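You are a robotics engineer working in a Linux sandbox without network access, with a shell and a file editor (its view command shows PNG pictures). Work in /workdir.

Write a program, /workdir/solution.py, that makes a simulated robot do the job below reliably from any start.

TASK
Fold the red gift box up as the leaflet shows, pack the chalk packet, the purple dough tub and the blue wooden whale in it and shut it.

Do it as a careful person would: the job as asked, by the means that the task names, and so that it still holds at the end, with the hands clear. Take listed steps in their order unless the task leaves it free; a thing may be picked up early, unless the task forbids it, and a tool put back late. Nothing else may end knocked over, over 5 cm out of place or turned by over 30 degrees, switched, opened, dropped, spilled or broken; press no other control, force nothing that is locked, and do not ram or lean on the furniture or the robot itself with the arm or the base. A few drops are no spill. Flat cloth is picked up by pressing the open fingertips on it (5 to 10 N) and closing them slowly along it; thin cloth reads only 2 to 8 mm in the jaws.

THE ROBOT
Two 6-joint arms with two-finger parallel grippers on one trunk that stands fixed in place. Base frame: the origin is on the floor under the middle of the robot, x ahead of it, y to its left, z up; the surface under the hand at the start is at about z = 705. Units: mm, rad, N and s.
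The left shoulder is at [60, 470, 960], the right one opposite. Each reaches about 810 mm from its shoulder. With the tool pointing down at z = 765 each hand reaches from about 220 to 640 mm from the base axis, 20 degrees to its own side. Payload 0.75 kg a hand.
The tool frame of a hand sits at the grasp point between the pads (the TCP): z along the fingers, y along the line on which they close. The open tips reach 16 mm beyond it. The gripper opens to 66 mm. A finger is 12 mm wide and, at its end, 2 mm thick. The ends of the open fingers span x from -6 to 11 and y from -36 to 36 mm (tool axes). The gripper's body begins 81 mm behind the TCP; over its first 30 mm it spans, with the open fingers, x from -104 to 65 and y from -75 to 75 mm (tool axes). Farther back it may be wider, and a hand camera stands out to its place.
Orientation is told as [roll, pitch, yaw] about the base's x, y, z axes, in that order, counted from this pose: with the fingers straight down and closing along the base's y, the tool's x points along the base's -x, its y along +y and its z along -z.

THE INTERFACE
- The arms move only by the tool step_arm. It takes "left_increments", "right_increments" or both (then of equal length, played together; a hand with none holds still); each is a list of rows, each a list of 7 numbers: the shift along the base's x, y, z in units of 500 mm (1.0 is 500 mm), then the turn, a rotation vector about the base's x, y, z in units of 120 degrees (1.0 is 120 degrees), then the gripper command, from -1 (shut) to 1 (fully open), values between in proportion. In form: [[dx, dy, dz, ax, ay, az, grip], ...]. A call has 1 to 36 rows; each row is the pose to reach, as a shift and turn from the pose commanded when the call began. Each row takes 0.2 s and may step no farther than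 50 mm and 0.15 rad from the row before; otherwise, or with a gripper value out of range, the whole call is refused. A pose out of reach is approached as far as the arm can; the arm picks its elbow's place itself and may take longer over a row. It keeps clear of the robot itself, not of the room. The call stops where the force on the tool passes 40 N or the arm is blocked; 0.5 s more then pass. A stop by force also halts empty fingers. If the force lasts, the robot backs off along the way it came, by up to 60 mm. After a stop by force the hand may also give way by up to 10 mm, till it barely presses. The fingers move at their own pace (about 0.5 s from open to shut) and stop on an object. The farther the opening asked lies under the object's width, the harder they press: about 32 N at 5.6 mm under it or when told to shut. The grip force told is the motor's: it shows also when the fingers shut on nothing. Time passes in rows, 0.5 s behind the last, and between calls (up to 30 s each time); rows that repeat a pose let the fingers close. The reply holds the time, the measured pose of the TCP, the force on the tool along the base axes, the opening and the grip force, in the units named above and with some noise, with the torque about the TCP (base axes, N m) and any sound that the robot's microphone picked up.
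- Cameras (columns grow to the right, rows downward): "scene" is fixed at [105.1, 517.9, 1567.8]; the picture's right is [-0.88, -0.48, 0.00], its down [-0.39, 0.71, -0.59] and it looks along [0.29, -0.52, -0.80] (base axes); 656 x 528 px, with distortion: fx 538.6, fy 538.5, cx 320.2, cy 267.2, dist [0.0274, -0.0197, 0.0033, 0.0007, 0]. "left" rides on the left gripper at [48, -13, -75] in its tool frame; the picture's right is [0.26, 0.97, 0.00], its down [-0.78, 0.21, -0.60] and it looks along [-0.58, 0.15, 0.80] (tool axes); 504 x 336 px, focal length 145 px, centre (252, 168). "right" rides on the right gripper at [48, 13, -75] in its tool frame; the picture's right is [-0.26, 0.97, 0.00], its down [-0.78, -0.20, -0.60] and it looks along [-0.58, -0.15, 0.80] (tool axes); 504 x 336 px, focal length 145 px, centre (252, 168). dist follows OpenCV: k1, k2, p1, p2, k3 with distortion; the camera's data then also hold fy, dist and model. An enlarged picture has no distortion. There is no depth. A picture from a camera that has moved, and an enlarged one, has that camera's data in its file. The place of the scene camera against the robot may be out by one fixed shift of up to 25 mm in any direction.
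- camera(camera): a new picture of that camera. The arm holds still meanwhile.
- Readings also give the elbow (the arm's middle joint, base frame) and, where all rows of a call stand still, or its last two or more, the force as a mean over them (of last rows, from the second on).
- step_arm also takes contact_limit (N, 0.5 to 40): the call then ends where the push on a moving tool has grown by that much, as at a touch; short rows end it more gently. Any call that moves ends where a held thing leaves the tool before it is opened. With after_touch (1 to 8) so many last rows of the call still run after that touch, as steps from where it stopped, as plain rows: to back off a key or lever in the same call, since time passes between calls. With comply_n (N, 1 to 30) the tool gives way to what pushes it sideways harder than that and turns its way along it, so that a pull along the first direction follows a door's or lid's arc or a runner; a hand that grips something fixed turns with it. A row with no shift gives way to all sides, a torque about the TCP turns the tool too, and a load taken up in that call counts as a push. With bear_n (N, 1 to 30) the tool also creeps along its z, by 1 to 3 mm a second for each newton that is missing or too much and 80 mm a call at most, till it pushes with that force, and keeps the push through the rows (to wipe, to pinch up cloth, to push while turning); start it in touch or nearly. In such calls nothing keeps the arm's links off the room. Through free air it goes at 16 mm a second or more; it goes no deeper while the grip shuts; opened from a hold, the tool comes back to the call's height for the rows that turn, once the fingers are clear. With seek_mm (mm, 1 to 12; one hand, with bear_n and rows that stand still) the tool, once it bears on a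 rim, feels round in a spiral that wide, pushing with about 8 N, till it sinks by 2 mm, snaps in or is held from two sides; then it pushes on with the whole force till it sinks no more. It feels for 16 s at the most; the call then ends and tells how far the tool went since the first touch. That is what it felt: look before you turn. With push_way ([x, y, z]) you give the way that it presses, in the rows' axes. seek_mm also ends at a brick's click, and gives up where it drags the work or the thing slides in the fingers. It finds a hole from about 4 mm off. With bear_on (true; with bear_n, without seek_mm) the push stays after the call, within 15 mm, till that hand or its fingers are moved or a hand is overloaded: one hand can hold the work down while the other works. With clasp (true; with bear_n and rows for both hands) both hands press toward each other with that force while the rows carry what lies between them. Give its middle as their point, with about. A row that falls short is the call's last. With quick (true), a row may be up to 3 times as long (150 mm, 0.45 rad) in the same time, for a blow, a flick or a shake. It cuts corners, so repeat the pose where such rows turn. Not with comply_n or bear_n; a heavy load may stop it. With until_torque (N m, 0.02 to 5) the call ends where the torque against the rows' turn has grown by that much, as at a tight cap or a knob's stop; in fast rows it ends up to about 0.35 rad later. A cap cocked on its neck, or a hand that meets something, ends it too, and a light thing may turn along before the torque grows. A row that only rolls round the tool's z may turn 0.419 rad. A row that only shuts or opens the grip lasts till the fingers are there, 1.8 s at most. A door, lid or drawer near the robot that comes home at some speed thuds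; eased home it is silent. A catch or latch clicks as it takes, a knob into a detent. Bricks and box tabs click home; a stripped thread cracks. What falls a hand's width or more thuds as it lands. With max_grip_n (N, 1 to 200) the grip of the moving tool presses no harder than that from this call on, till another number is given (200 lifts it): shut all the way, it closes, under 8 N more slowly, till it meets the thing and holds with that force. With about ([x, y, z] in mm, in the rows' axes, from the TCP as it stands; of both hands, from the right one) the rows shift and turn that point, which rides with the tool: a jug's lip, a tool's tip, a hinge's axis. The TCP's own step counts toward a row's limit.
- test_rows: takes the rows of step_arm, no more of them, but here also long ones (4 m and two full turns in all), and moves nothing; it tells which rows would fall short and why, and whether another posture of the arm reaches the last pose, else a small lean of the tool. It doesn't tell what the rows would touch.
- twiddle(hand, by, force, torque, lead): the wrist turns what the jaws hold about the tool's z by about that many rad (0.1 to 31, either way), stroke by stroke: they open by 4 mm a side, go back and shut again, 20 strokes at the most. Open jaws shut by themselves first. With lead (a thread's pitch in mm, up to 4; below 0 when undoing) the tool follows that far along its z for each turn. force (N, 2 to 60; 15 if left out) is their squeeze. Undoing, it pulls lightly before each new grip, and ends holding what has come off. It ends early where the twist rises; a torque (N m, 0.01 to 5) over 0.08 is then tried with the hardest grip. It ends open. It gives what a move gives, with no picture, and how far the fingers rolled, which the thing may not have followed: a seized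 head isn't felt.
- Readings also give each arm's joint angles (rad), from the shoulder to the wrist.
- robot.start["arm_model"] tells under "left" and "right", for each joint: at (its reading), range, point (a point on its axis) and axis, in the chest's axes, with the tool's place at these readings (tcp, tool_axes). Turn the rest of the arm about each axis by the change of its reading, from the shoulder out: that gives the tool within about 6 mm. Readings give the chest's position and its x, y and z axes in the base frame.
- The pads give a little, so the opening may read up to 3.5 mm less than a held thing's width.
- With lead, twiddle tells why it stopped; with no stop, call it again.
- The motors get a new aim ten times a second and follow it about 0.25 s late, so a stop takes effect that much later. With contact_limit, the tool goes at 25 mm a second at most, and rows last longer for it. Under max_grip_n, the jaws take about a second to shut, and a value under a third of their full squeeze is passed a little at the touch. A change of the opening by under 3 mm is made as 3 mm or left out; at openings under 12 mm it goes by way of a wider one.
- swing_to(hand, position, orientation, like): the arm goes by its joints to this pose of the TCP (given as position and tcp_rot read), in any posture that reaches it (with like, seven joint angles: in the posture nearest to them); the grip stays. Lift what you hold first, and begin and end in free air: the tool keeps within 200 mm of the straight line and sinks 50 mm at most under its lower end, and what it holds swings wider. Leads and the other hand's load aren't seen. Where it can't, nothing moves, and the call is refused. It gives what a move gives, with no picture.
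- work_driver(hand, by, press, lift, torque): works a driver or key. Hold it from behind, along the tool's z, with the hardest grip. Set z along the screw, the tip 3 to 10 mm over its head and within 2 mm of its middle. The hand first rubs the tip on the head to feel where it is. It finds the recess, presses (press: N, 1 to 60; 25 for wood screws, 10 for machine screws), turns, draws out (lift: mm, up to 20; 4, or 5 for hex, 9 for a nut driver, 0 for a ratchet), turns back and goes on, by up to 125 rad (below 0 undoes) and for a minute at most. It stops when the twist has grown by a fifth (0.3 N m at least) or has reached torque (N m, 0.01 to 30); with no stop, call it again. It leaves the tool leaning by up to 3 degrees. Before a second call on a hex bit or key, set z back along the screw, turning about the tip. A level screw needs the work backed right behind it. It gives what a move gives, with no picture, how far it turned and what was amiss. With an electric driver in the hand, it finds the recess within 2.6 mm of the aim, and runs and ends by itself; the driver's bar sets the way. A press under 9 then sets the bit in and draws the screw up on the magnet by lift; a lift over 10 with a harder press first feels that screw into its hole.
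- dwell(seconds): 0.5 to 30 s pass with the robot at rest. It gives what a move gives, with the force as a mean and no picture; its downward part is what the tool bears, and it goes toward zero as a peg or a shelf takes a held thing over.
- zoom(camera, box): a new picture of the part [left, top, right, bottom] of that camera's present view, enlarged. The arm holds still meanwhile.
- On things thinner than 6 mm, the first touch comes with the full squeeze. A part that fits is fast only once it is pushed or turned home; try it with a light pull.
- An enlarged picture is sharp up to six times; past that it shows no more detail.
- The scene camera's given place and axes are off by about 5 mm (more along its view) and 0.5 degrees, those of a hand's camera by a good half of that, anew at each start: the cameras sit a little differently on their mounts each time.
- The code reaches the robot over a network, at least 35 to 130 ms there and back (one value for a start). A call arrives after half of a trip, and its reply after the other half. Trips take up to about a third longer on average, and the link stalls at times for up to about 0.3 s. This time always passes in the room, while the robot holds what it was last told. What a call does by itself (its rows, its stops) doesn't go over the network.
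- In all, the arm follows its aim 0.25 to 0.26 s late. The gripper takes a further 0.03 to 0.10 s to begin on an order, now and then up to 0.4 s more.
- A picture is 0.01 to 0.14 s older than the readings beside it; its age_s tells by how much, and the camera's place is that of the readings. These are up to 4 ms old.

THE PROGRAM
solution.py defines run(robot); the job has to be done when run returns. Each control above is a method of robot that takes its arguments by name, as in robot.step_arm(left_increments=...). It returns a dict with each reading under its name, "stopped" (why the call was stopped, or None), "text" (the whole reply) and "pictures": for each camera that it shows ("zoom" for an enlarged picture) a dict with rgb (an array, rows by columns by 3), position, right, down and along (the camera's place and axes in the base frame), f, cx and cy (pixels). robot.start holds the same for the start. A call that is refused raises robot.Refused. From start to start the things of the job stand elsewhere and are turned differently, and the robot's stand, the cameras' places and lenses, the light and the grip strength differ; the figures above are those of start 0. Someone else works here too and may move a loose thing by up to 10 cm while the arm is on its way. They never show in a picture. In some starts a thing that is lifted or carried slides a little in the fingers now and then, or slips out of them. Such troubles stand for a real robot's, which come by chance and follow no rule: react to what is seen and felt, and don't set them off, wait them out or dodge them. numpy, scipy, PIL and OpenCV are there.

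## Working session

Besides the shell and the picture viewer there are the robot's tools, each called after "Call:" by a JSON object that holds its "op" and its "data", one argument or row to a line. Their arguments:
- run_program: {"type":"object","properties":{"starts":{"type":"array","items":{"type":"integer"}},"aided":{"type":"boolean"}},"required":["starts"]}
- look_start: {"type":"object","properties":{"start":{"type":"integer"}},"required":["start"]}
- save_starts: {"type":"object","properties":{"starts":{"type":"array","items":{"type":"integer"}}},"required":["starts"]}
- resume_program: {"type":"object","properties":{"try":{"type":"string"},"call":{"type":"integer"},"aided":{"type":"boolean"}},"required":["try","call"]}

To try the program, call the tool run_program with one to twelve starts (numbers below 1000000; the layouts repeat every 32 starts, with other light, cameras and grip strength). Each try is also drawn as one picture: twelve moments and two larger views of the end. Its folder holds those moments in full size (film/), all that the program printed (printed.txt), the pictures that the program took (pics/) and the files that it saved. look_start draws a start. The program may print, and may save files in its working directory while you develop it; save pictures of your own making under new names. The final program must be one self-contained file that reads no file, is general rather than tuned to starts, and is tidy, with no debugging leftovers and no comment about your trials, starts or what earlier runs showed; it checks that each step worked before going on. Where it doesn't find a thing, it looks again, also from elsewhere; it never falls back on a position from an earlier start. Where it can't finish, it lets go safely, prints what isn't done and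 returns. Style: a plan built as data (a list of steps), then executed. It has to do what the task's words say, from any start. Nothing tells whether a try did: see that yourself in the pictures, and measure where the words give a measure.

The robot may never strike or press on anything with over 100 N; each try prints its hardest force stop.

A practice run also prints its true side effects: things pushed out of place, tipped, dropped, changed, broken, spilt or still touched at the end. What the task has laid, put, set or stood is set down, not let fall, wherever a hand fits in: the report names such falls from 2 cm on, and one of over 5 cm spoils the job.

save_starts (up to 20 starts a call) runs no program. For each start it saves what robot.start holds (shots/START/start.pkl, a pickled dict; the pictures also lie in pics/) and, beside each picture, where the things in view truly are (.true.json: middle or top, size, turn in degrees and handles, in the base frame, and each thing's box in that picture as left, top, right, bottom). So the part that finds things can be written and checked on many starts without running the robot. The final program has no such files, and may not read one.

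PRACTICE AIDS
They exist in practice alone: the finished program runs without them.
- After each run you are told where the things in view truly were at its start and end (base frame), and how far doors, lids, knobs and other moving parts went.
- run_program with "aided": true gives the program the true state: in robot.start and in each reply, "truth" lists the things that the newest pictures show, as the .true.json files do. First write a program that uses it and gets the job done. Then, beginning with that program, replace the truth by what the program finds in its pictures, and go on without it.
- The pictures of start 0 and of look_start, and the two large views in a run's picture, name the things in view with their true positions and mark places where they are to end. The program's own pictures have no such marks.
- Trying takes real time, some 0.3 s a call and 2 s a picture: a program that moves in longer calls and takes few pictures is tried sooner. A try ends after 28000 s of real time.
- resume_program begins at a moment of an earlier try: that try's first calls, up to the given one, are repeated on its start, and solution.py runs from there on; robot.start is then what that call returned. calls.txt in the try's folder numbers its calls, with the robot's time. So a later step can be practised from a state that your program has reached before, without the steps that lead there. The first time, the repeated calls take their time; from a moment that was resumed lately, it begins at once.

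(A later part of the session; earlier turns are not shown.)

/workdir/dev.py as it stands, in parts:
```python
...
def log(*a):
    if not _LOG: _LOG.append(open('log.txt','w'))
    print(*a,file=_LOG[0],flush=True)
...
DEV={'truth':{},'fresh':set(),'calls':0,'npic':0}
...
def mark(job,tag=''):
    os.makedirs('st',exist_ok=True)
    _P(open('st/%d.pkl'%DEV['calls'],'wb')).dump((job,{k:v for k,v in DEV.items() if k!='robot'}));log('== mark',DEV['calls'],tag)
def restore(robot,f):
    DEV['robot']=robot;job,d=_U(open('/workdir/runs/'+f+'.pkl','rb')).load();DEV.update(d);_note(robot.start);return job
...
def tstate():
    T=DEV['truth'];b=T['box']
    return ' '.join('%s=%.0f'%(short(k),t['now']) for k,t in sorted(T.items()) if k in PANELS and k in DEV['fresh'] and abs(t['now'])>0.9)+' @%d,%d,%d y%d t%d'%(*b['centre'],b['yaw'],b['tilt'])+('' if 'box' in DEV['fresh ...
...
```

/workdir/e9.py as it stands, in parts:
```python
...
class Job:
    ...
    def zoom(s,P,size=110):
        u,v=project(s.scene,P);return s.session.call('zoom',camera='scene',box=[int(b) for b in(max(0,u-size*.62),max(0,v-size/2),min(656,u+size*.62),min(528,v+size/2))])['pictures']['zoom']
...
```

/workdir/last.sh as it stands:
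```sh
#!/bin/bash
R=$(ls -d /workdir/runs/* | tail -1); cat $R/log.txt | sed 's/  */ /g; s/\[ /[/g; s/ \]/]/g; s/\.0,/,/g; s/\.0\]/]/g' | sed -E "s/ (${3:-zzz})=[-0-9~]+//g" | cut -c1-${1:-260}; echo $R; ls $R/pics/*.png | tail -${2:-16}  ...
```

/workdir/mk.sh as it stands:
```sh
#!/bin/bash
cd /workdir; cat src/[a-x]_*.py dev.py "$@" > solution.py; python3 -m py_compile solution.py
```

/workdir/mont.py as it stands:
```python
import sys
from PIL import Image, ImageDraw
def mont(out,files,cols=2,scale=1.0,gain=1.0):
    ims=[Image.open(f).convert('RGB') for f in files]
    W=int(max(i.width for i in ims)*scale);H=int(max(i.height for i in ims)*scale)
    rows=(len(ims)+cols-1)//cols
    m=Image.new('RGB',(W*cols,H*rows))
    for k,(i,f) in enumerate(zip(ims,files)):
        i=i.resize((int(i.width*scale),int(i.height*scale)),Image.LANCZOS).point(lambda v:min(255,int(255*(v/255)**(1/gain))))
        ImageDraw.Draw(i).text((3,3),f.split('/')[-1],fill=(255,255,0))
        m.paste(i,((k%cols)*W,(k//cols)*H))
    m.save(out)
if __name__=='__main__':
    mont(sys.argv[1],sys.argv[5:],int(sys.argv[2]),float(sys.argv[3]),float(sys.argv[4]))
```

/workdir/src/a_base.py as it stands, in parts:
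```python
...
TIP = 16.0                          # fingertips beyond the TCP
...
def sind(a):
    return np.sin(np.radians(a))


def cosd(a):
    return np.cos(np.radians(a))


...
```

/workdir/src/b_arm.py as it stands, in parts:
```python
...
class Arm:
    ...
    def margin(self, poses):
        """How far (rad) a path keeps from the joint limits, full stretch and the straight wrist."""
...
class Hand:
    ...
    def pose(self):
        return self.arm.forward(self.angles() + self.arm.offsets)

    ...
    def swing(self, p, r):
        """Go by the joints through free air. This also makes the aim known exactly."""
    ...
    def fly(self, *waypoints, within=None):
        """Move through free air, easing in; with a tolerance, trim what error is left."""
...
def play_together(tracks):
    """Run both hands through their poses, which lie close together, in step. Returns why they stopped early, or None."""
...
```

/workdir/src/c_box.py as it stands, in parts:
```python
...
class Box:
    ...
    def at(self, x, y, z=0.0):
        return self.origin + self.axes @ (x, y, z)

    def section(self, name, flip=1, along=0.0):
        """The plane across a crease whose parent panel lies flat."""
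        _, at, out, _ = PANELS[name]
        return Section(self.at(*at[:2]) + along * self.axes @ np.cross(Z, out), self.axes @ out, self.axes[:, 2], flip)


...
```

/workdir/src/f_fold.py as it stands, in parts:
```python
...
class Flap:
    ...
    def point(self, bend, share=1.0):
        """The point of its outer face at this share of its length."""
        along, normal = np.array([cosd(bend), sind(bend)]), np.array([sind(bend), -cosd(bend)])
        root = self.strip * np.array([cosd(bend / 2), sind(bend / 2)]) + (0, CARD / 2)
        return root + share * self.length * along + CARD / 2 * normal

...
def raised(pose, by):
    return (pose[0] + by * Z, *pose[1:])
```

```bash
cd /workdir; cat dev.py e9.py r.py
```

```text
# ---- development harness
import pickle, os, sys
np.set_printoptions(precision=1,suppress=True,linewidth=200)
_LOG=[]
def log(*a):
    if not _LOG: _LOG.append(open('log.txt','w'))
    print(*a,file=_LOG[0],flush=True)
class _P(pickle.Pickler):
    def persistent_id(s,o):
        if isinstance(o,type) and o.__module__==Session.__module__: return o.__name__
        if o is DEV.get('robot',0): return 'ROBOT'
class _U(pickle.Unpickler):
    def persistent_load(s,n): return DEV['robot'] if n=='ROBOT' else globals()[n]
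DEV={'truth':{},'fresh':set(),'calls':0,'npic':0}
def _note(r):
    if r.get('truth'): DEV['fresh']=set()
    for t in r.get('truth',[]) or []:
        k=t['name'].replace('red gift box','').strip() or 'box';DEV['truth'][k]=t;DEV['fresh'].add(k)
def _call(s,name,**kw):
    r=getattr(s.robot,name)(**kw);DEV['calls']+=1;_note(r)
    if 'left_position' in r:
        s.last={k:v for k,v in r.items() if k not in('pictures','truth')}
        extra=[l for l in r['text'].split('\n') if not re.match(r'(time|(left|right)(_position|_tcp_rot|_ft_force|_wrist_torque|_finger_gap|_gripper_force|_joint|_elbow|_mean force| joints)|chest|stopped|truth|stops so far)',l) and l.strip()]
        st=r['stopped'] and r['stopped'].replace('the force on the tool ','').split('(the read')[0].replace('the commanded pose is now the measured one','C=M').replace('(left hand): ','').replace('stopped in ','')
        if extra or (st and 'as much as' not in st): log('  call',DEV['calls'],name,st,extra)
    return r
Session.call=_call
def mark(job,tag=''):
    os.makedirs('st',exist_ok=True)
    _P(open('st/%d.pkl'%DEV['calls'],'wb')).dump((job,{k:v for k,v in DEV.items() if k!='robot'}));log('== mark',DEV['calls'],tag)
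def restore(robot,f):
    DEV['robot']=robot;job,d=_U(open('/workdir/runs/'+f+'.pkl','rb')).load();DEV.update(d);_note(robot.start);return job
def begin(robot): DEV['robot']=robot;_note(robot.start)
def truebox():
    truth=DEV['truth'];b=truth['box'];c=np.array(b['centre'])
    M={'back wall':(0,76.6),'front wall':(0,-76.6),'right side':(91.5,0),'left side':(-91.5,0)}
    F={'lid':(0,127.6),'lid flap':(0,270.7),'right lid wing':(87,199.3),'left lid wing':(-87,199.3)}
    if all(abs(truth[k]['now'])<2 for k in('lid','back wall') if k in truth): M.update(F)
    A=[(0,0)];B=[c[:2]]
    for k,v in M.items():
        if k in DEV['fresh']: A+=[v];B+=[truth[k]['pivot'][:2]]
    A=np.array(A)@[1,1j];B=np.array(B)@[1,1j]
    r=np.sum((B-B.mean())*np.conj(A-A.mean()))+5000*np.exp(1j*np.radians(b['yaw']));r/=abs(r);t=B.mean()-r*A.mean()
    return Box([t.real,t.imag,705],turn(Z,np.degrees(np.angle(r))),{k:truth[k]['now'] for k in PANELS if k in truth})
def short(k): return ''.join(w[0] for w in k.split())
def tstate():
    T=DEV['truth'];b=T['box']
    return ' '.join('%s=%.0f'%(short(k),t['now']) for k,t in sorted(T.items()) if k in PANELS and k in DEV['fresh'] and abs(t['now'])>0.9)+' @%d,%d,%d y%d t%d'%(*b['centre'],b['yaw'],b['tilt'])+('' if 'box' in DEV['fresh'] else ' STALE')
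def keep(pic,extra=None):
    os.makedirs('looks',exist_ok=True)
    t=truebox() if 'box' in DEV['truth'] else None
    pickle.dump(dict(pic=pic,truth=t and t.__dict__,fresh=set(DEV['fresh']),raw=dict(DEV['truth']),extra=extra),open('looks/%03d.pkl'%DEV['calls'],'wb'))
GRIP=11
class Job:
    def __init__(s,robot):
        s.session=Session(robot);s.left=Hand(s.session,'left');s.right=Hand(s.session,'right');s.bent={};s.lift=0
        s.scene={k:v for k,v in robot.start['pictures']['scene'].items() if k!='rgb'}
    def zoom(s,P,size=110):
        u,v=project(s.scene,P);return s.session.call('zoom',camera='scene',box=[int(b) for b in(max(0,u-size*.62),max(0,v-size/2),min(656,u+size*.62),min(528,v+size/2))])['pictures']['zoom']
    def calibrate(s,poses):
        h=s.left;arm=h.arm;seen=[];spread=np.radians([1.5,1.5,1.5,2,2.5,2]);pics=[]
        for k,(dx,dy,z,yaw,ld,l) in enumerate(poses):
            h.fly((s.box.origin+[dx,dy,z],tool(yaw,ld,l)));pic=h.picture();keep(pic);pics.append(pic)
            if k==0: arm.mount=find_mount(arm,pics)
            b,_,q=fit_box(s.box,[arm.camera(pic)],[15,15,10,3,3,3] if k<1 else [8,8,5,2,2,2],{})
            p,r=h.pose();seen.append((pic['angles'],(p-b.origin)@b.axes,b.axes.T@r))
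            def misfit(x):
                out=[x[:6]/spread];R=turn(Z,x[8]);T=np.array([x[6],x[7],705])
                for a,p,r in seen:
                    P,S=arm.forward(a+x[:6]);out+=[(T+R@p-P)/1.5,log_rot(R@r@S.T)/.006]
                return np.concatenate(out)
            r=least_squares(misfit,np.r_[arm.offsets,s.box.origin[:2],heading(s.box.axes[:,0])],loss='soft_l1');x=r.x
            arm.offsets=x[:6];s.box=Box([x[6],x[7],705],turn(Z,x[8]));h.goal=(*h.pose(),OPEN)
        log('cal',np.degrees(x[:6]),arm.mount[:3],x[6:],np.abs(r.fun[6:]).mean().round(2),tstate())
    def look(s,pose,moved=9):
        h=s.left;p=np.r_[pose[0][:2],s.box.origin[2]+125]
        a,r,_=h.goal;tip=a+TIP*r[:,2];up=exp_rot(np.cross(r[:,2],-Z)/np.sinc(math.acos(min(1,-r[2,2]))/np.pi))@r
        if a[2]<p[2]-15 or r[2,2]>-.97: h.move((np.r_[tip[:2],max(a[2],p[2])],up,OPEN))
        h.swing(p,pose[1]);pic=h.picture();keep(pic,dict(box=s.box.__dict__,bent=dict(s.bent),off=h.arm.offsets,mount=h.arm.mount))
        s.box.bends.update({k:v for k,v in truebox().bends.items() if k in DEV['fresh']})
        T=truebox();prior=Box(T.origin+(13,-1,0),T.axes,s.box.bends);moved=4
        s.box,doubt,q=fit_box(prior,[h.arm.camera(pic)],[moved,moved,2.5,.4,.4,moved/3],s.bent)
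        s.bent={k:max(2,v) for k,v in doubt.items()};T=truebox()
        log('look',DEV['calls'],'%.2f'%q,s.box.origin-T.origin,'%.1f'%np.degrees(log_rot(s.box.axes@T.axes.T))[2],*['%s=%.0f~%.0f'%(short(k),s.box.bends[k],v) for k,v in doubt.items()],'|',tstate())
        if np.linalg.norm(s.box.origin-T.origin-(13,-1.5,0))>2.5: s.box=Box(T.origin+(13,-1.5,0),T.axes,s.box.bends)
        s.box.bends.update({k:T.bends[k] for k in s.bent if k in DEV['fresh']})
    def st(s,tag,sec=None):
        h=s.left;tag+=' t%d'%s.session.last['time'];p,r=h.pose();t=p+TIP*r[:,2];y=r[:,1]*(sec.flip if sec else 1)*h.gap/2
        log(' ',tag,DEV['calls'],*(('A',sec.local(t-y),'B',sec.local(t+y)) if sec else (t,)),'g',h.gap,h.squeeze,'F',np.round(h.reading('ft_force')),tstate())
    def plant(s,pose,grip=8,flip=0):
        h=s.left
        out=pose[1][:,1]*flip
        h.fly(raised((pose[0]+out*14,*pose[1:]),68),raised(pose,4),within=1.2)
        e=h.pose()[0]-raised(pose,4)[0]
        if np.abs(e).max()>2: log('  plant',e)
        h.play([raised(pose,d) for d in(2,.5,0,0,0,0)],[0,0,0,5,11,14],max_grip_n=grip);log('  F',np.round(h.reading('ft_force')))
    def bear(s,P,f=19): return s.left.play(P,f-3,bear_n=f,push_way=[0,0,-1])
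    def total(s,name): return s.box.bends[name]+(s.box.bends['inner wall'] if name=='wall top' else 0)
    def pinch(s,name,most,flap=None,inmost=-23,along=0):
        h=s.left;flap=flap or Flap(panel_length(name))
        def plan(flip):
            sec=s.box.section(name,flip,along);bend=s.total(name)+(1 if name=='front wall' else 0)
            a,c=flap.course(bend,most,inmost);r0=-2.4 if bend<5 else SQUARE
            g=flap.jaw_gap(bend,SQUARE,a);n=2+int((OPEN-g)/8)
            P=[sec.pose(a,CARD,r0,OPEN)]*2+[(*sec.pose(a,CARD,r0,max(g,v))[:2],v) for v in [*np.linspace(OPEN,g-8,n+1)[1:],g-8,g-8]]
            for b,r in c[1:]+c[-1:]*2: g=max(CARD,flap.jaw_gap(b,r,a));P+=[(*sec.pose(a,CARD,r,g)[:2],max(0,g-8))]
            return sec,a,c,P
        flip=max((1,-1),key=lambda f:h.arm.margin(plan(f)[3]))
        s.look(plan(flip)[3][0]);sec,a,c,P=plan(flip)
        log(' pinch',name,round(a,1),np.array(c[-1]),'margin %.2f'%h.arm.margin(P))
        s.plant(P[0],11 if c[0][0]<5 else DEV.get('grip',8),flip)
        if DEV.get('pics'): s.zoom(sec.origin,50);s.st('planted',sec)
        s.bear(P,DEV.get('push',19))
        if DEV.get('hold'): s.st('pre',sec);s.session.call('dwell',seconds=DEV['hold'])
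        if DEV.get('pics'): s.zoom(sec.origin,50)
        s.st('end',sec)
        s.release(sec)
        n=1+(name=='wall top')
        for k in([name,'inner wall'][:n]): s.box.bends[k]=set_after(c[-1][0]/n);s.bent[k]=10
        return c[-1][0]
    def release(s,sec):
        h=s.left;flip=sec.flip;g=h.gap;here=h.pose();roll=math.degrees(math.asin(flip*here[1][2,1]))
        e0,h0=sec.local(here[0]+TIP*here[1][:,2]-here[1][:,1]*flip*g/2)
        gs=np.linspace(g,OPEN,2+int((OPEN-g)/9));rs=np.linspace(roll,max(roll-15,15),len(gs))
        h.play([(*sec.pose(e0,h0+3,r,v)[:2],w) for r,v,w in zip([roll,roll,*rs,rs[-1]],[g,g,*gs,OPEN],[h.goal[2]]*3+[*gs])]);s.st('open',sec)
        h.move(raised(h.goal,65))
    def root(s):
        h=s.left;flip=max((1,-1),key=lambda f:h.arm.margin([s.box.section('wall top',f).pose(-18,3,r,30) for r in(0,20,47)]))
        s.look(s.box.section('wall top',flip).pose(-18,3,0,66));sec=s.box.section('wall top',flip)
        r,t=s.box.frames()['inner wall'];E=sec.local(r@[0,-185,0]+t);a=E[0]-OPEN+3.5;log(' root',E,a)
        s.plant(sec.pose(a,3,SQUARE,66),14,flip);G=8.3-a
        P=[sec.pose(a,3,r,g) for r,g in zip([-1.5,-1.5,0,4,8,10,10,8,5,2,0,-1.5,-1.5,-1.5],[66,66,*np.linspace(62,G,10),G,G])]
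        P+=[(*sec.pose(a,3,r,g)[:2],max(0,g-8)) for r,g in zip([-1.5,-1.5,*np.linspace(0,44,14),44,44],[G,G,*np.linspace(G-1,G-9,14),G-9,G-9])]
        s.bear(P,28);s.st('end',sec);s.release(sec)
    def rollin(s):
        h=s.left
        def plan(flip):
            sec=s.box.section('front wall',flip);r,t=s.box.frames()['inner wall']
            E=sec.local(r@[0,-185,0]+t);T=E+(11.7,-5.7)
            W=[(T+(12,25),30,66),(T+(6,9),30,66),(T,30,66),((0,72),20,66),((-18,62),-20,66),((-24,59),-22,46),((-49,56),-22,46),((-54.4,51),-21,46),
               ((-62,39.5),-12,43),((-60,26.5),-3,37),((-55,17),0,29),((-50,14),0,23),((-44,14.5),-6,16),((-38,15),-12,9)]
            return sec,[sec.pose(*p,r,g) for p,r,g in W]
        flip=max((1,-1),key=lambda f:h.arm.margin(plan(f)[1]))
        s.look(s.box.section('front wall',flip).pose(-30,0,0,66));sec,P=plan(flip);s.sec=sec
        h.fly(raised(P[0],20),P[0],P[1],within=1.5)
        h.move(*P[2:9],step=4,swivel=.05,max_grip_n=60)
        for p in P[9:]:
            h.move(p,step=3,swivel=.05);s.zoom(sec.point(-20,30),130);s.st('p',sec)
        h.move((None,None,0),(None,),(None,));s.zoom(sec.point(-20,30),130);s.st('p',sec);mark(s,'squeezed')
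        h.move((*sec.pose(-38,12,3,9)[:2],0),(None,),step=2,swivel=.05);s.zoom(sec.point(-20,30),130);s.st('p',sec)
        h.move((None,None,45),(None,),(None,),(None,));s.zoom(sec.point(-20,30),130);s.st('p',sec)
    def drag(s,x,y,yaw,f=10):
        h=s.left;to=Box([x,y,s.box.origin[2]],turn(Z,yaw))
        def plan(flip): return [Section(b.at(0,10),b.axes[:,0],Z,flip).pose(0,CARD,0,66,0) for b in(s.box,to)]
        flip=max((1,-1),key=lambda f:h.arm.margin(plan(f)))
        s.look(plan(flip)[0]);P=plan(flip)
        h.fly(raised(P[0],68),raised(P[0],4),within=1.5)
        h.play([raised(P[0],d) for d in(2,.5,0,0,0)],[0,0,0,4,7]);s.st('down')
        s.bear(h.path([P[0],P[0],P[1],P[1]],step=8,swivel=.04),f);s.st('dragged')
        h.move(raised((*h.pose(),66),70));s.box=Box(to.origin,to.axes,s.box.bends)
    def slide(s,x,y,yaw,name):
        h=s.left;to=Box([x,y,s.box.origin[2]],turn(Z,yaw))
        def plan(flip): return [b.section(name,flip).pose(0,25,0,g,0) for b,g in((s.box,40),(to,0))]
        flip=max((1,-1),key=lambda f:h.arm.margin(plan(f)))
        s.look(plan(flip)[0]);P=plan(flip);log(' slide margin %.2f'%h.arm.margin(P))
        h.fly(raised(P[0],50),P[0],within=1.5)
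        h.move((None,None,0),(None,),(None,),max_grip_n=20);s.st('gripped')
        h.move(raised((*P[0][:2],0),1.5),raised(P[1],1.5),(None,),step=15,swivel=.05);s.st('slid')
        h.move((None,None,40),(None,),raised((*P[1][:2],40),60));s.box=Box(to.origin,to.axes,s.box.bends)
    def calibrate2(s,h,P):
        arm=h.arm;seen=[];spread=np.radians([1.5,1.5,1.5,2,2.5,2]);home=heading(arm.shoulder-P);box=s.box
        for k,(d,yaw,to,lean) in enumerate([(190,0,0,10),(140,60,50,25),(130,100,-40,15),(120,20,0,35),(120,-50,-60,30),(110,-90,120,10),(100,-20,30,40)]):
            for more in range(0,50,5):
                r=tool(0,home,more)@DOWN.T@tool(home+180+yaw,home+to,lean);p=P-d*r[:,2]
                if arm.margin([(p,r)])>.12: break
            h.fly((p,r,OPEN));pic=h.picture();keep(pic,dict(hand=h.name))
            if k==0: arm.mount=find_mount(arm,[pic])
            b,_,q=fit_box(box,[arm.camera(pic)],[20,20,15,3,3,3] if k<1 else [8,8,5,2,2,2],{})
            p,r=h.pose();seen.append((pic['angles'],(p-b.origin)@b.axes,b.axes.T@r))
            def misfit(x):
                out=[x[:6]/spread,(x[6:8]-s.box.origin[:2])/10];R=turn(Z,x[8]);T=np.array([x[6],x[7],705])
                for a,p,r in seen:
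                    Q,S=arm.forward(a+x[:6]);out+=[(T+R@p-Q)/1.5,log_rot(R@r@S.T)/.006]
                return np.concatenate(out)
            r=least_squares(misfit,np.r_[arm.offsets,box.origin[:2],heading(box.axes[:,0])],loss='soft_l1');x=r.x
            arm.offsets=x[:6];box=Box([x[6],x[7],705],turn(Z,x[8]),box.bends);h.goal=(*h.pose(),OPEN)
            log('cal',more,'%.2f'%q,np.degrees(x[:6]),x[6:],np.abs(r.fun[8:]).mean().round(2))
        return box
    def ear(s,name,most=135):
        h=s.left;plan=lambda f:ear_poses(s.box,name,f,most)
        flip=max((1,-1),key=lambda f:h.arm.margin(plan(f)))
        s.look(plan(flip)[0]);P=plan(flip);log(' ear',name,'margin %.2f'%h.arm.margin(P))
        s.plant(P[0],8,flip)
        s.bear(h.path([P[0],P[0],*P,(None,None,P[-1][2]-4),(None,)],swivel=.08),14);s.st('end')
        if DEV.get('pics'): s.zoom(P[-1][0])
        d=h.pose()[0]-P[-1][0]+4*Z
        h.move((P[-1][0]+d,),(None,),*[(p[0]+d,*p[1:]) for p in P[:6:-1]],swivel=.12);s.st('back')
        h.move(raised(h.goal,70));s.box.bends[name]=set_after(most);s.bent[name]=12
def setup(robot):
    begin(robot);j=Job(robot);h=j.left
    j.right.swing(np.array([330,-350,1000.]),DOWN)
    c=DEV['truth']['box']['centre'];h.swing(np.array([c[0],c[1],900.]),DOWN)
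    h.picture();j.box=truebox()
    j.calibrate([(0,0,190,0,0,0),(-30,40,130,60,90,20),(40,40,120,100,0,10),(30,-40,110,20,180,20),(0,-20,110,-50,100,30),(-40,40,100,-90,-60,10),(-30,0,80,-20,0,25)])
    mark(j,'cal');return j
def run(robot):
    s=restore(robot,'048_start21/st/392');h=s.left
    s.slide(413,283,180,'right side')
    s.look(s.box.section('front wall',1).pose(-60,0,0,66) if h.arm.margin([s.box.section('front wall',1).pose(-60,100,0,66)])>0.2 else s.box.section('front wall',-1).pose(-60,0,0,66))
    h.move(raised(h.goal,60),(s.box.at(0,-200,200),))
    s.rbox=s.calibrate2(s.right,s.box.at(0,220));log(tstate());mark(s,'done')
```

```bash
cd /workdir; ls runs | tail -5; ls runs/051_start21 runs/051_start21/film; cat runs/051_start21/log.txt | tail -20; cat shots/21/pics/*scene*.true.json | head -c 5000
```

```text
047_start21
048_start21
049_start21
050_start21
051_start21
runs/051_start21:
calls.txt
film
film.png
log.txt
looks
pics
printed.txt
solution.py
st

runs/051_start21/film:
00_708s.png
01_751s.png
02_751s.png
03_801s.png
04_801s.png
05_854s.png
06_854s.png
07_908s.png
08_908s.png
09_959s.png
10_959s.png
11_970s.png
look 396 0.51 [15.4  2.  -1.8] -0.4 rlw=71~2 llw=86~2 lf=86~10 | fw=89 iw=89 lbe=68 ls=89 rbe=75 rfe=90 rlw=71 rs=89 wt=90 @399,384,707 y-173 t0
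 slide margin 0.73
  gripped t923 400 [322.1 370.9 729. ] g 2.2 22.8 F [ 1.  0. -0.] fw=89 iw=89 lbe=68 ls=89 rbe=75 rfe=90 rlw=71 rs=89 wt=90 @400,384,707 y-173 t0
  slid t925 401 [320.3 282.7 730.4] g 2.0 23.1 F [-3.  1.  2.] fw=89 iw=89 lbe=68 ls=89 rbe=75 rfe=90 rlw=71 rs=89 wt=90 @399,286,707 y-179 t1
look 406 0.66 [13.   0.1 -1.2] -0.2 rlw=71~2 llw=86~2 lf=86~10 | fw=89 iw=89 lbe=68 llw=86 ls=89 rbe=75 rs=89 wt=90 @399,286,707 y-179 t0
cal 0 0.51 [ 0.2 -1.1 -0.   0.7  1.  -0.6] [ 417.1  301.9 -184.2] 0.07
cal 0 0.68 [ 0.5 -1.1 -0.1 -0.   0.9  0.2] [417.7 297.3 175.4] 1.27
cal 0 0.49 [ 0.1 -1.1  0.1  0.   1.8 -1.5] [414.7 292.2 176.6] 1.37
cal 0 0.58 [-0.6 -0.8 -0.6  0.1  2.1 -4.3] [411.6 288.4 178.8] 1.61
cal 0 0.38 [-0.6 -1.5  0.7  0.2  1.6 -5.1] [409.7 283.7 179.4] 1.81
cal 20 0.47 [-0.8 -1.  -0.   0.4  1.5 -5.9] [411.5 288.  179.9] 2.44
cal 0 0.49 [-0.7 -1.6  1.2  0.2  1.1 -4.7] [412.1 288.  178.9] 2.43
fw=89 iw=89 lbe=68 llw=86 lf=96 rbe=75 rlw=71 wt=90 @399,286,707 y-179 t0
== mark 428 done
{"time_s": 0.0, "things": [{"name": "red gift box", "centre": [464.0, 389.0, 706.0], "size": [183.0, 153.0, 3.0], "yaw": 176.0, "tilt": 0, "foot_top_z": [705.0, 708.0], "box": [211, 301, 369, 417]}, {"name": "chalk packet", "centre": [569.0, -102.0, 720.0], "size": [85.0, 50.0, 20.0], "yaw": -81.0, "tilt": 0, "foot_top_z": [710.0, 730.0], "box": [356, 165, 391, 197]}, {"name": "red gift box inside", "top": [464.0, 388.0, 708.0], "size": [156.0, 116.0], "yaw": 176.0}, {"name": "purple dough tub", "centre": [484.0, -118.0, 725.0], "size": [49.0, 49.0, 30.0], "yaw": -86.0, "tilt": 0, "foot_top_z": [710.0, 740.0], "box": [402, 174, 426, 197]}, {"name": "blue wooden whale", "centre": [400.0, -109.0, 720.0], "size": [71.0, 38.0, 20.0], "yaw": -94.0, "tilt": 0, "foot_top_z": [710.0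, 730.0], "box": [435, 188, 462, 216]}, {"name": "tray of presents", "centre": [483.0, -108.0, 712.0], "size": [160.0, 270.0, 14.0], "yaw": -86.0, "tilt": 0, "foot_top_z": [705.0, 719.0], "box": [338, 161, 485, 232]}, {"name": "red gift box lid", "centre": [451.0, 191.0, 706.0], "moves": "turns", "axis": [-1.0, 0.07, 0.0], "pivot": [456.0, 262.0, 706.0], "now": 0.0, "shut_open": [90.0, 0.0], "box": [294, 243, 424, 327]}, {"name": "red gift box right lid wing", "centre": [344.0, 195.0, 706.0], "handles": [[328.0, 184.0, 706.0]], "moves": "turns", "axis": [0.07, 1.0, 0.0], "pivot": [364.0, 196.0, 706.0], "now": 0.0, "shut_open": [90.0, 0.0], "box": [384, 280, 440, 327]}, {"name": "red gift box back wall", "centre": [457.0, 287.0, 706.0], "moves": "turns", "axis": [-1.0, 0.07, 0.0], "pivot": [459.0, 313.0, 706.0], "now": -0.0, "shut_open": [90.0, 0.0], "box": [274, 284, 385, 347]}, {"name": "red gift box lid flap", "centre": [444.0, 98.0, 706.0], "handles": [[443.0, 84.0, 706.0]], "moves": "turns", "axis": [-1.0, 0.07, 0.0], "pivot": [446.0, 119.0, 706.0], "now": 0.0, "shut_open": [90.0, 0.0], "box": [342, 235, 425, 276]}, {"name": "red gift box right back ear", "centre": [341.0, 296.0, 706.0], "handles": [[343.0, 274.0, 706.0]], "moves": "turns", "axis": [-1.0, 0.07, 0.0], "pivot": [342.0, 324.0, 706.0], "now": 0.0, "shut_open": [90.0, 0.0], "box": [369, 326, 407, 362]}, {"name": "red gift box left lid wing", "centre": [557.0, 180.0, 706.0], "handles": [[571.0, 167.0, 706.0]], "moves": "turns", "axis": [-0.07, -1.0, 0.0], "pivot": [538.0, 185.0, 706.0], "now": 0.0, "shut_open": [90.0, 0.0], "box": [291, 242, 337, 284]}, {"name": "red gift box left back ear", "centre": [574.0, 280.0, 706.0], "handles": [[562.0, 259.0, 706.0]], "moves": "turns", "axis": [-1.0, 0.07, 0.0], "pivot":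 [577.0, 308.0, 706.0], "now": 0.0, "shut_open": [90.0, 0.0], "box": [250, 275, 292, 302]}, {"name": "red gift box right side", "centre": [348.0, 397.0, 706.0], "moves": "turns", "axis": [0.07, 1.0, 0.0], "pivot": [373.0, 396.0, 706.0], "now": 0.0, "shut_open": [90.0, 0.0], "box": [312, 349, 397, 434]}, {"name": "middle birch drawer", "centre": [481.0, -178.0, 591.0], "handles": [[300.0, -178.0, 610.0]], "moves": "slides", "axis": [-1.0, 0.0, 0.0], "now": 0.0, "shut_open": [0.0, 304.0], "box": [444, 198, 511, 316]}, {"name": "blue cylinder block", "centre": [708.0, -93.0, 724.0], "size": [34.0, 34.0, 38.0], "yaw": -73.0, "tilt": 0, "foot_top_z": [705.0, 743.0], "box": [308, 153, 323, 175]}]}
```

View /workdir/start0/pics/000_scene.png

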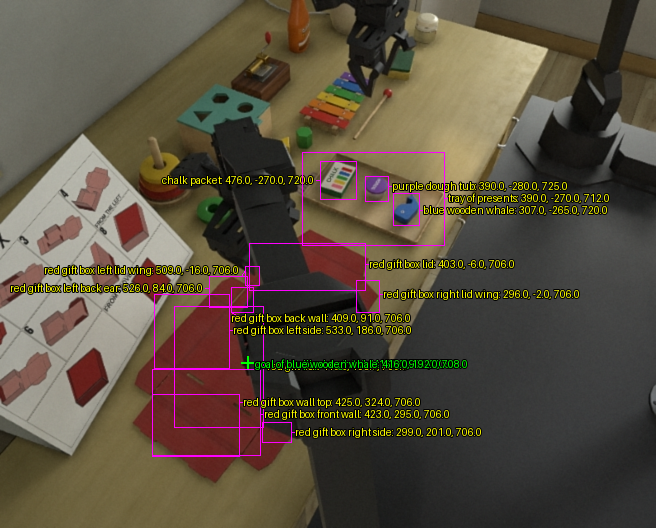

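View /workdir/runs/051_start21/film.png

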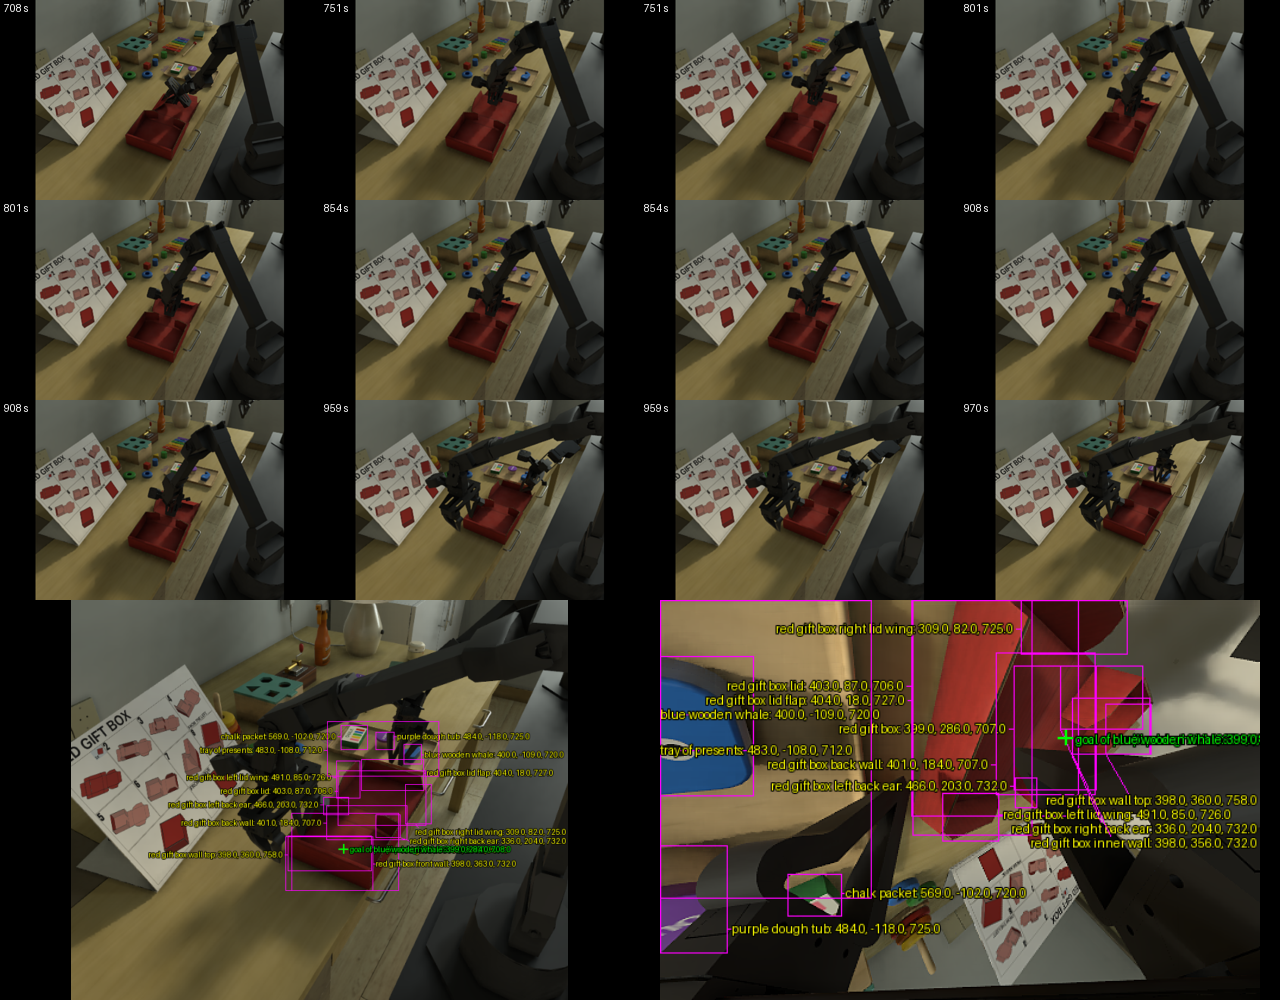

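```bash
cd /workdir; cat > e10.py <<'E'
def corner(bw,lid,flap=96):
    t=bw+lid;f=t+flap
    C=np.array([0,1.5])+51*np.array([cosd(bw),sind(bw)])+143.1*np.array([cosd(t),sind(t)])
    return C,np.array([cosd(f),sind(f)]),np.array([sind(f),-cosd(f)])
def raise_tracks(fbox,bbox,slide,flip,fx=1):
    K=np.array([(0,0,-28,0,4),(2,12,-32,.05,4),(5,30,-40,.15,4),(15,75,-40,.5,3),(50,65,-35,.8,1),(88,42,-30,1,0)],float)
    rows=np.vstack([np.linspace(a,b,n,endpoint=False) for a,b,n in zip(K,K[1:],(6,8,16,12,12))]+[K[-1:]])
    fs=fbox.section('front wall');bs=bbox.section('back wall',flip);F=[];B=[]
    z=-fs.out*sind(42)-Z*cosd(42);x=(fs.out*cosd(42)-Z*sind(42))*fx;R=np.stack([x,np.cross(z,x),z],1)
    for bw,lid,roll,u,pre in rows:
        C,t,n=corner(bw,lid);p=C+9*t+(1.5-pre)*n
        B.append(bs.pose(p[0]+slide*u,p[1],roll,20))
        F.append((fs.point(4-slide*u,40)-TIP*z,R,66))
    return F,B,rows
E
cat > r.py <<'E'
def run(robot):
    s=restore(robot,'051_start21/st/428');L,R=s.left,s.right
    for f in(1,-1): log(f,[R.arm.margin(raise_tracks(s.box,s.rbox,170,f)[1])])
    flip=max((1,-1),key=lambda f:R.arm.margin(raise_tracks(s.box,s.rbox,170,f)[1]))
    F,B,rows=raise_tracks(s.box,s.rbox,170,flip);log('F',L.arm.margin(F))
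    fo=s.box.section('front wall').out;bo=-fo
    L.swing(F[0][0]+fo*30+100*Z,F[0][1]);L.fly((F[0][0]+fo*20,*F[0][1:]),(F[0][0]+fo*2,))
    R.fly(raised(R.goal,40));R.swing(B[0][0]+bo*10+90*Z,B[0][1]);R.fly((B[0][0]+bo*10+50*Z,*B[0][1:]),(B[0][0]+bo*10+2*Z,),within=1.5)
    P=s.box.at(0,110,70)
    s.zoom(P,260);log(tstate());mark(s,'ready')
    for a,b in((0,1),(1,7),(7,15),(15,23),(23,31),(31,43),(43,55)):
        log(play_together({L:F[a:b]+F[b-1:b],R:B[a:b]+B[b-1:b]}))
        s.zoom(P,260);log(DEV['calls'],rows[b-1],L.pose()[0]-F[b-1][0],R.pose()[0]-B[b-1][0],tstate())
    mark(s,'raised')
E
./mk.sh e9.py e10.py r.py
```

```text
(no output)
```

Call:
{"op": "resume_program", "data": {
  "try": "051_start21",
  "call": 428,
  "aided": true
}}

```text
start 21: the program ran to its end; ended at 1000 s after 22 calls; force stops 0; side effects: gift tray was pushed out of place; mallet was pushed out of place; gift box front is still touched; picture: runs/052_start21/film.png
truly, at the start (base frame, mm): red gift box middle [464.0, 389.0, 706.0], turned 176.0 degrees; chalk packet middle [569.0, -102.0, 720.0], turned -81.0 degrees; red gift box inside top [464.0, 388.0, 708.0], turned 176.0 degrees; purple dough tub middle [484.0, -118.0, 725.0], turned -86.0 degrees; blue wooden whale middle [400.0, -109.0, 720.0], turned -94.0 degrees; tray of presents middle [483.0, -108.0, 712.0], turned -86.0 degrees; red gift box lid middle [451.0, 191.0, 706.0], turned to 0.0 degrees (shut 90.0, open 0.0); red gift box right lid wing middle [344.0, 195.0, 706.0], turned to 0.0 degrees (shut 90.0, open 0.0); red gift box back wall middle [457.0, 287.0, 706.0], turned to -0.0 degrees (shut 90.0, open 0.0); red gift box lid flap middle [444.0, 98.0, 706.0], turned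 to 0.0 degrees (shut 90.0, open 0.0); red gift box right back ear middle [341.0, 296.0, 706.0], turned to 0.0 degrees (shut 90.0, open 0.0); red gift box left lid wing middle [557.0, 180.0, 706.0], turned to 0.0 degrees (shut 90.0, open 0.0); red gift box left back ear middle [574.0, 280.0, 706.0], turned to 0.0 degrees (shut 90.0, open 0.0); red gift box right side middle [348.0, 397.0, 706.0], turned to 0.0 degrees (shut 90.0, open 0.0); middle birch drawer middle [481.0, -178.0, 591.0], slid to 0.0 (shut 0.0, open 304.0); blue cylinder block middle [708.0, -93.0, 724.0], turned -73.0 degrees
truly, at the end (base frame, mm): red gift box middle [377.0, 117.0, 708.0], turned -174.0 degrees; chalk packet middle [579.0, -202.0, 720.0], turned -72.0 degrees; red gift box inside top [377.0, 115.0, 710.0], turned -174.0 degrees; purple dough tub middle [498.0, -229.0, 725.0], turned -78.0 degrees; blue wooden whale middle [413.0, -232.0, 720.0], turned -87.0 degrees; red gift box left front ear middle [431.0, 196.0, 736.0], turned to 89.6 degrees (shut 90.0, open 0.0); red gift box wall top middle [369.0, 189.0, 761.0], turned to 90.2 degrees (shut 90.0, open 0.0); red gift box front wall middle [369.0, 192.0, 736.0], turned to 89.5 degrees (shut 90.0, open 0.0); red gift box inner wall middle [369.0, 185.0, 736.0], turned to 88.9 degrees (shut 90.0, open 0.0); red gift box left side middle [468.0, 126.0, 734.0], turned to 89.2 degrees (shut 90.0, open 0.0); red gift box left back ear middle [451.0, 40.0, 732.0], turned to 67.8 degrees (shut 90.0, open 0.0); red gift box right side middle [285.0, 106.0, 734.0], turned to 89.2 degrees (shut 90.0, open 0.0); red gift box right back ear middle [321.0, 29.0, 732.0], turned to 75.2 degrees (shut 90.0, open 0.0); red gift box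 back wall middle [388.0, 15.0, 707.0], turned to 1.4 degrees (shut 90.0, open 0.0); left birch drawer middle [481.0, 244.0, 591.0], slid to 0.0 (shut 0.0, open 304.0); red gift box left lid wing middle [486.0, -75.0, 726.0], turned to 85.4 degrees (shut 90.0, open 0.0)
truly, parts that move: red gift box lid turns from 90 (shut) to 0 (open) degrees: 0 at the start, 0 to 1.5 on the way, 0 at the end; red gift box right lid wing turns from 90 (shut) to 0 (open) degrees: 0 at the start, 0 to 70.7 on the way, 70.7 at the end; red gift box back wall turns from 90 (shut) to 0 (open) degrees: -0 at the start, -0.3 to 1.4 on the way, 1.4 at the end; red gift box lid flap turns from 90 (shut) to 0 (open) degrees: 0 at the start, 0 to 108.3 on the way, 96.5 at the end; red gift box right back ear turns from 90 (shut) to 0 (open) degrees: 0 at the start, 0 to 75.2 on the way, 75.2 at the end; red gift box left lid wing turns from 90 (shut) to 0 (open) degrees: 0 at the start, 0 to 85.5 on the way, 85.4 at the end; red gift box left back ear turns from 90 (shut) to 0 (open) degrees: 0 at the start, 0 to 67.9 on the way, 67.8 at the end; red gift box right side turns from 90 (shut) to 0 (open) degrees: 0 at the start, 0 to 89.2 on the way, 89.2 at the end
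```

```bash
cd /workdir; ./last.sh 260 16 'lfe|rfe|ls|rs|wt|iw|fw'; python3 mont.py v/m.png 3 0.7 0.7 runs/052_start21/pics/*zoom.png
```

```text
1 [np.float64(-0.2201923104154484)]
-1 [np.float64(-0.2201923104154484)]
F 0.5554114522546088
fw=89 llw=86 lf=98 rlw=71 @399,291,707 y-179 t0
== mark 436 ready
None
438 [0. 0. -28. 0. 4.] [-0.1 2. -1.4] [2.6 -4.6 9.1] llw=86 lf=102 rlw=71 @398,292,712 y-179 t4
None
440 [2. 12. -32. 0.1 4.] [0.4 2.4 -1.4] [0.8 -9.6 -11.3] llw=86 l=2 lf=102 rlw=71 @397,282,706 y-179 t0
None
442 [5. 30. -40. 0.1 4.] [-1.4 0.9 -1.3] [-5.7 -8.9 -9.6] llw=85 lf=97 rlw=71 @398,263,706 y-179 t0
None
444 [10. 52.5 -40. 0.3 3.5] [0.2 3.8 -0.5] [-4.8 -7.6 -13.6] bw=1 llw=85 lf=96 rlw=71 @381,234,708 y-176 t1
None
446 [15. 75. -40. 0.5 3.] [-0.2 3. -1.3] [-3.8 -7.1 -12.6] bw=1 lbe=68 llw=85 rbe=75 @375,201,708 y-174 t1
None
448 [50. 65. -35. 0.8 1.] [-0.1 3.2 -1.3] [-4. -9.4 -13.3] bw=1 lbe=68 llw=85 rbe=75 @376,150,708 y-174 t1
None
450 [88. 42. -30. 1. 0.] [0.5 3.8 -1.1] [-6.8 -14.3 -13.3] bw=1 lbe=68 llw=85 rbe=75 @377,117,708 y-174 t1
== mark 450 raised
/workdir/runs/052_start21
498_right 506_zoom 508_zoom 510_zoom 512_zoom 514_zoom 516_zoom 518_zoom 520_zoom 
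```

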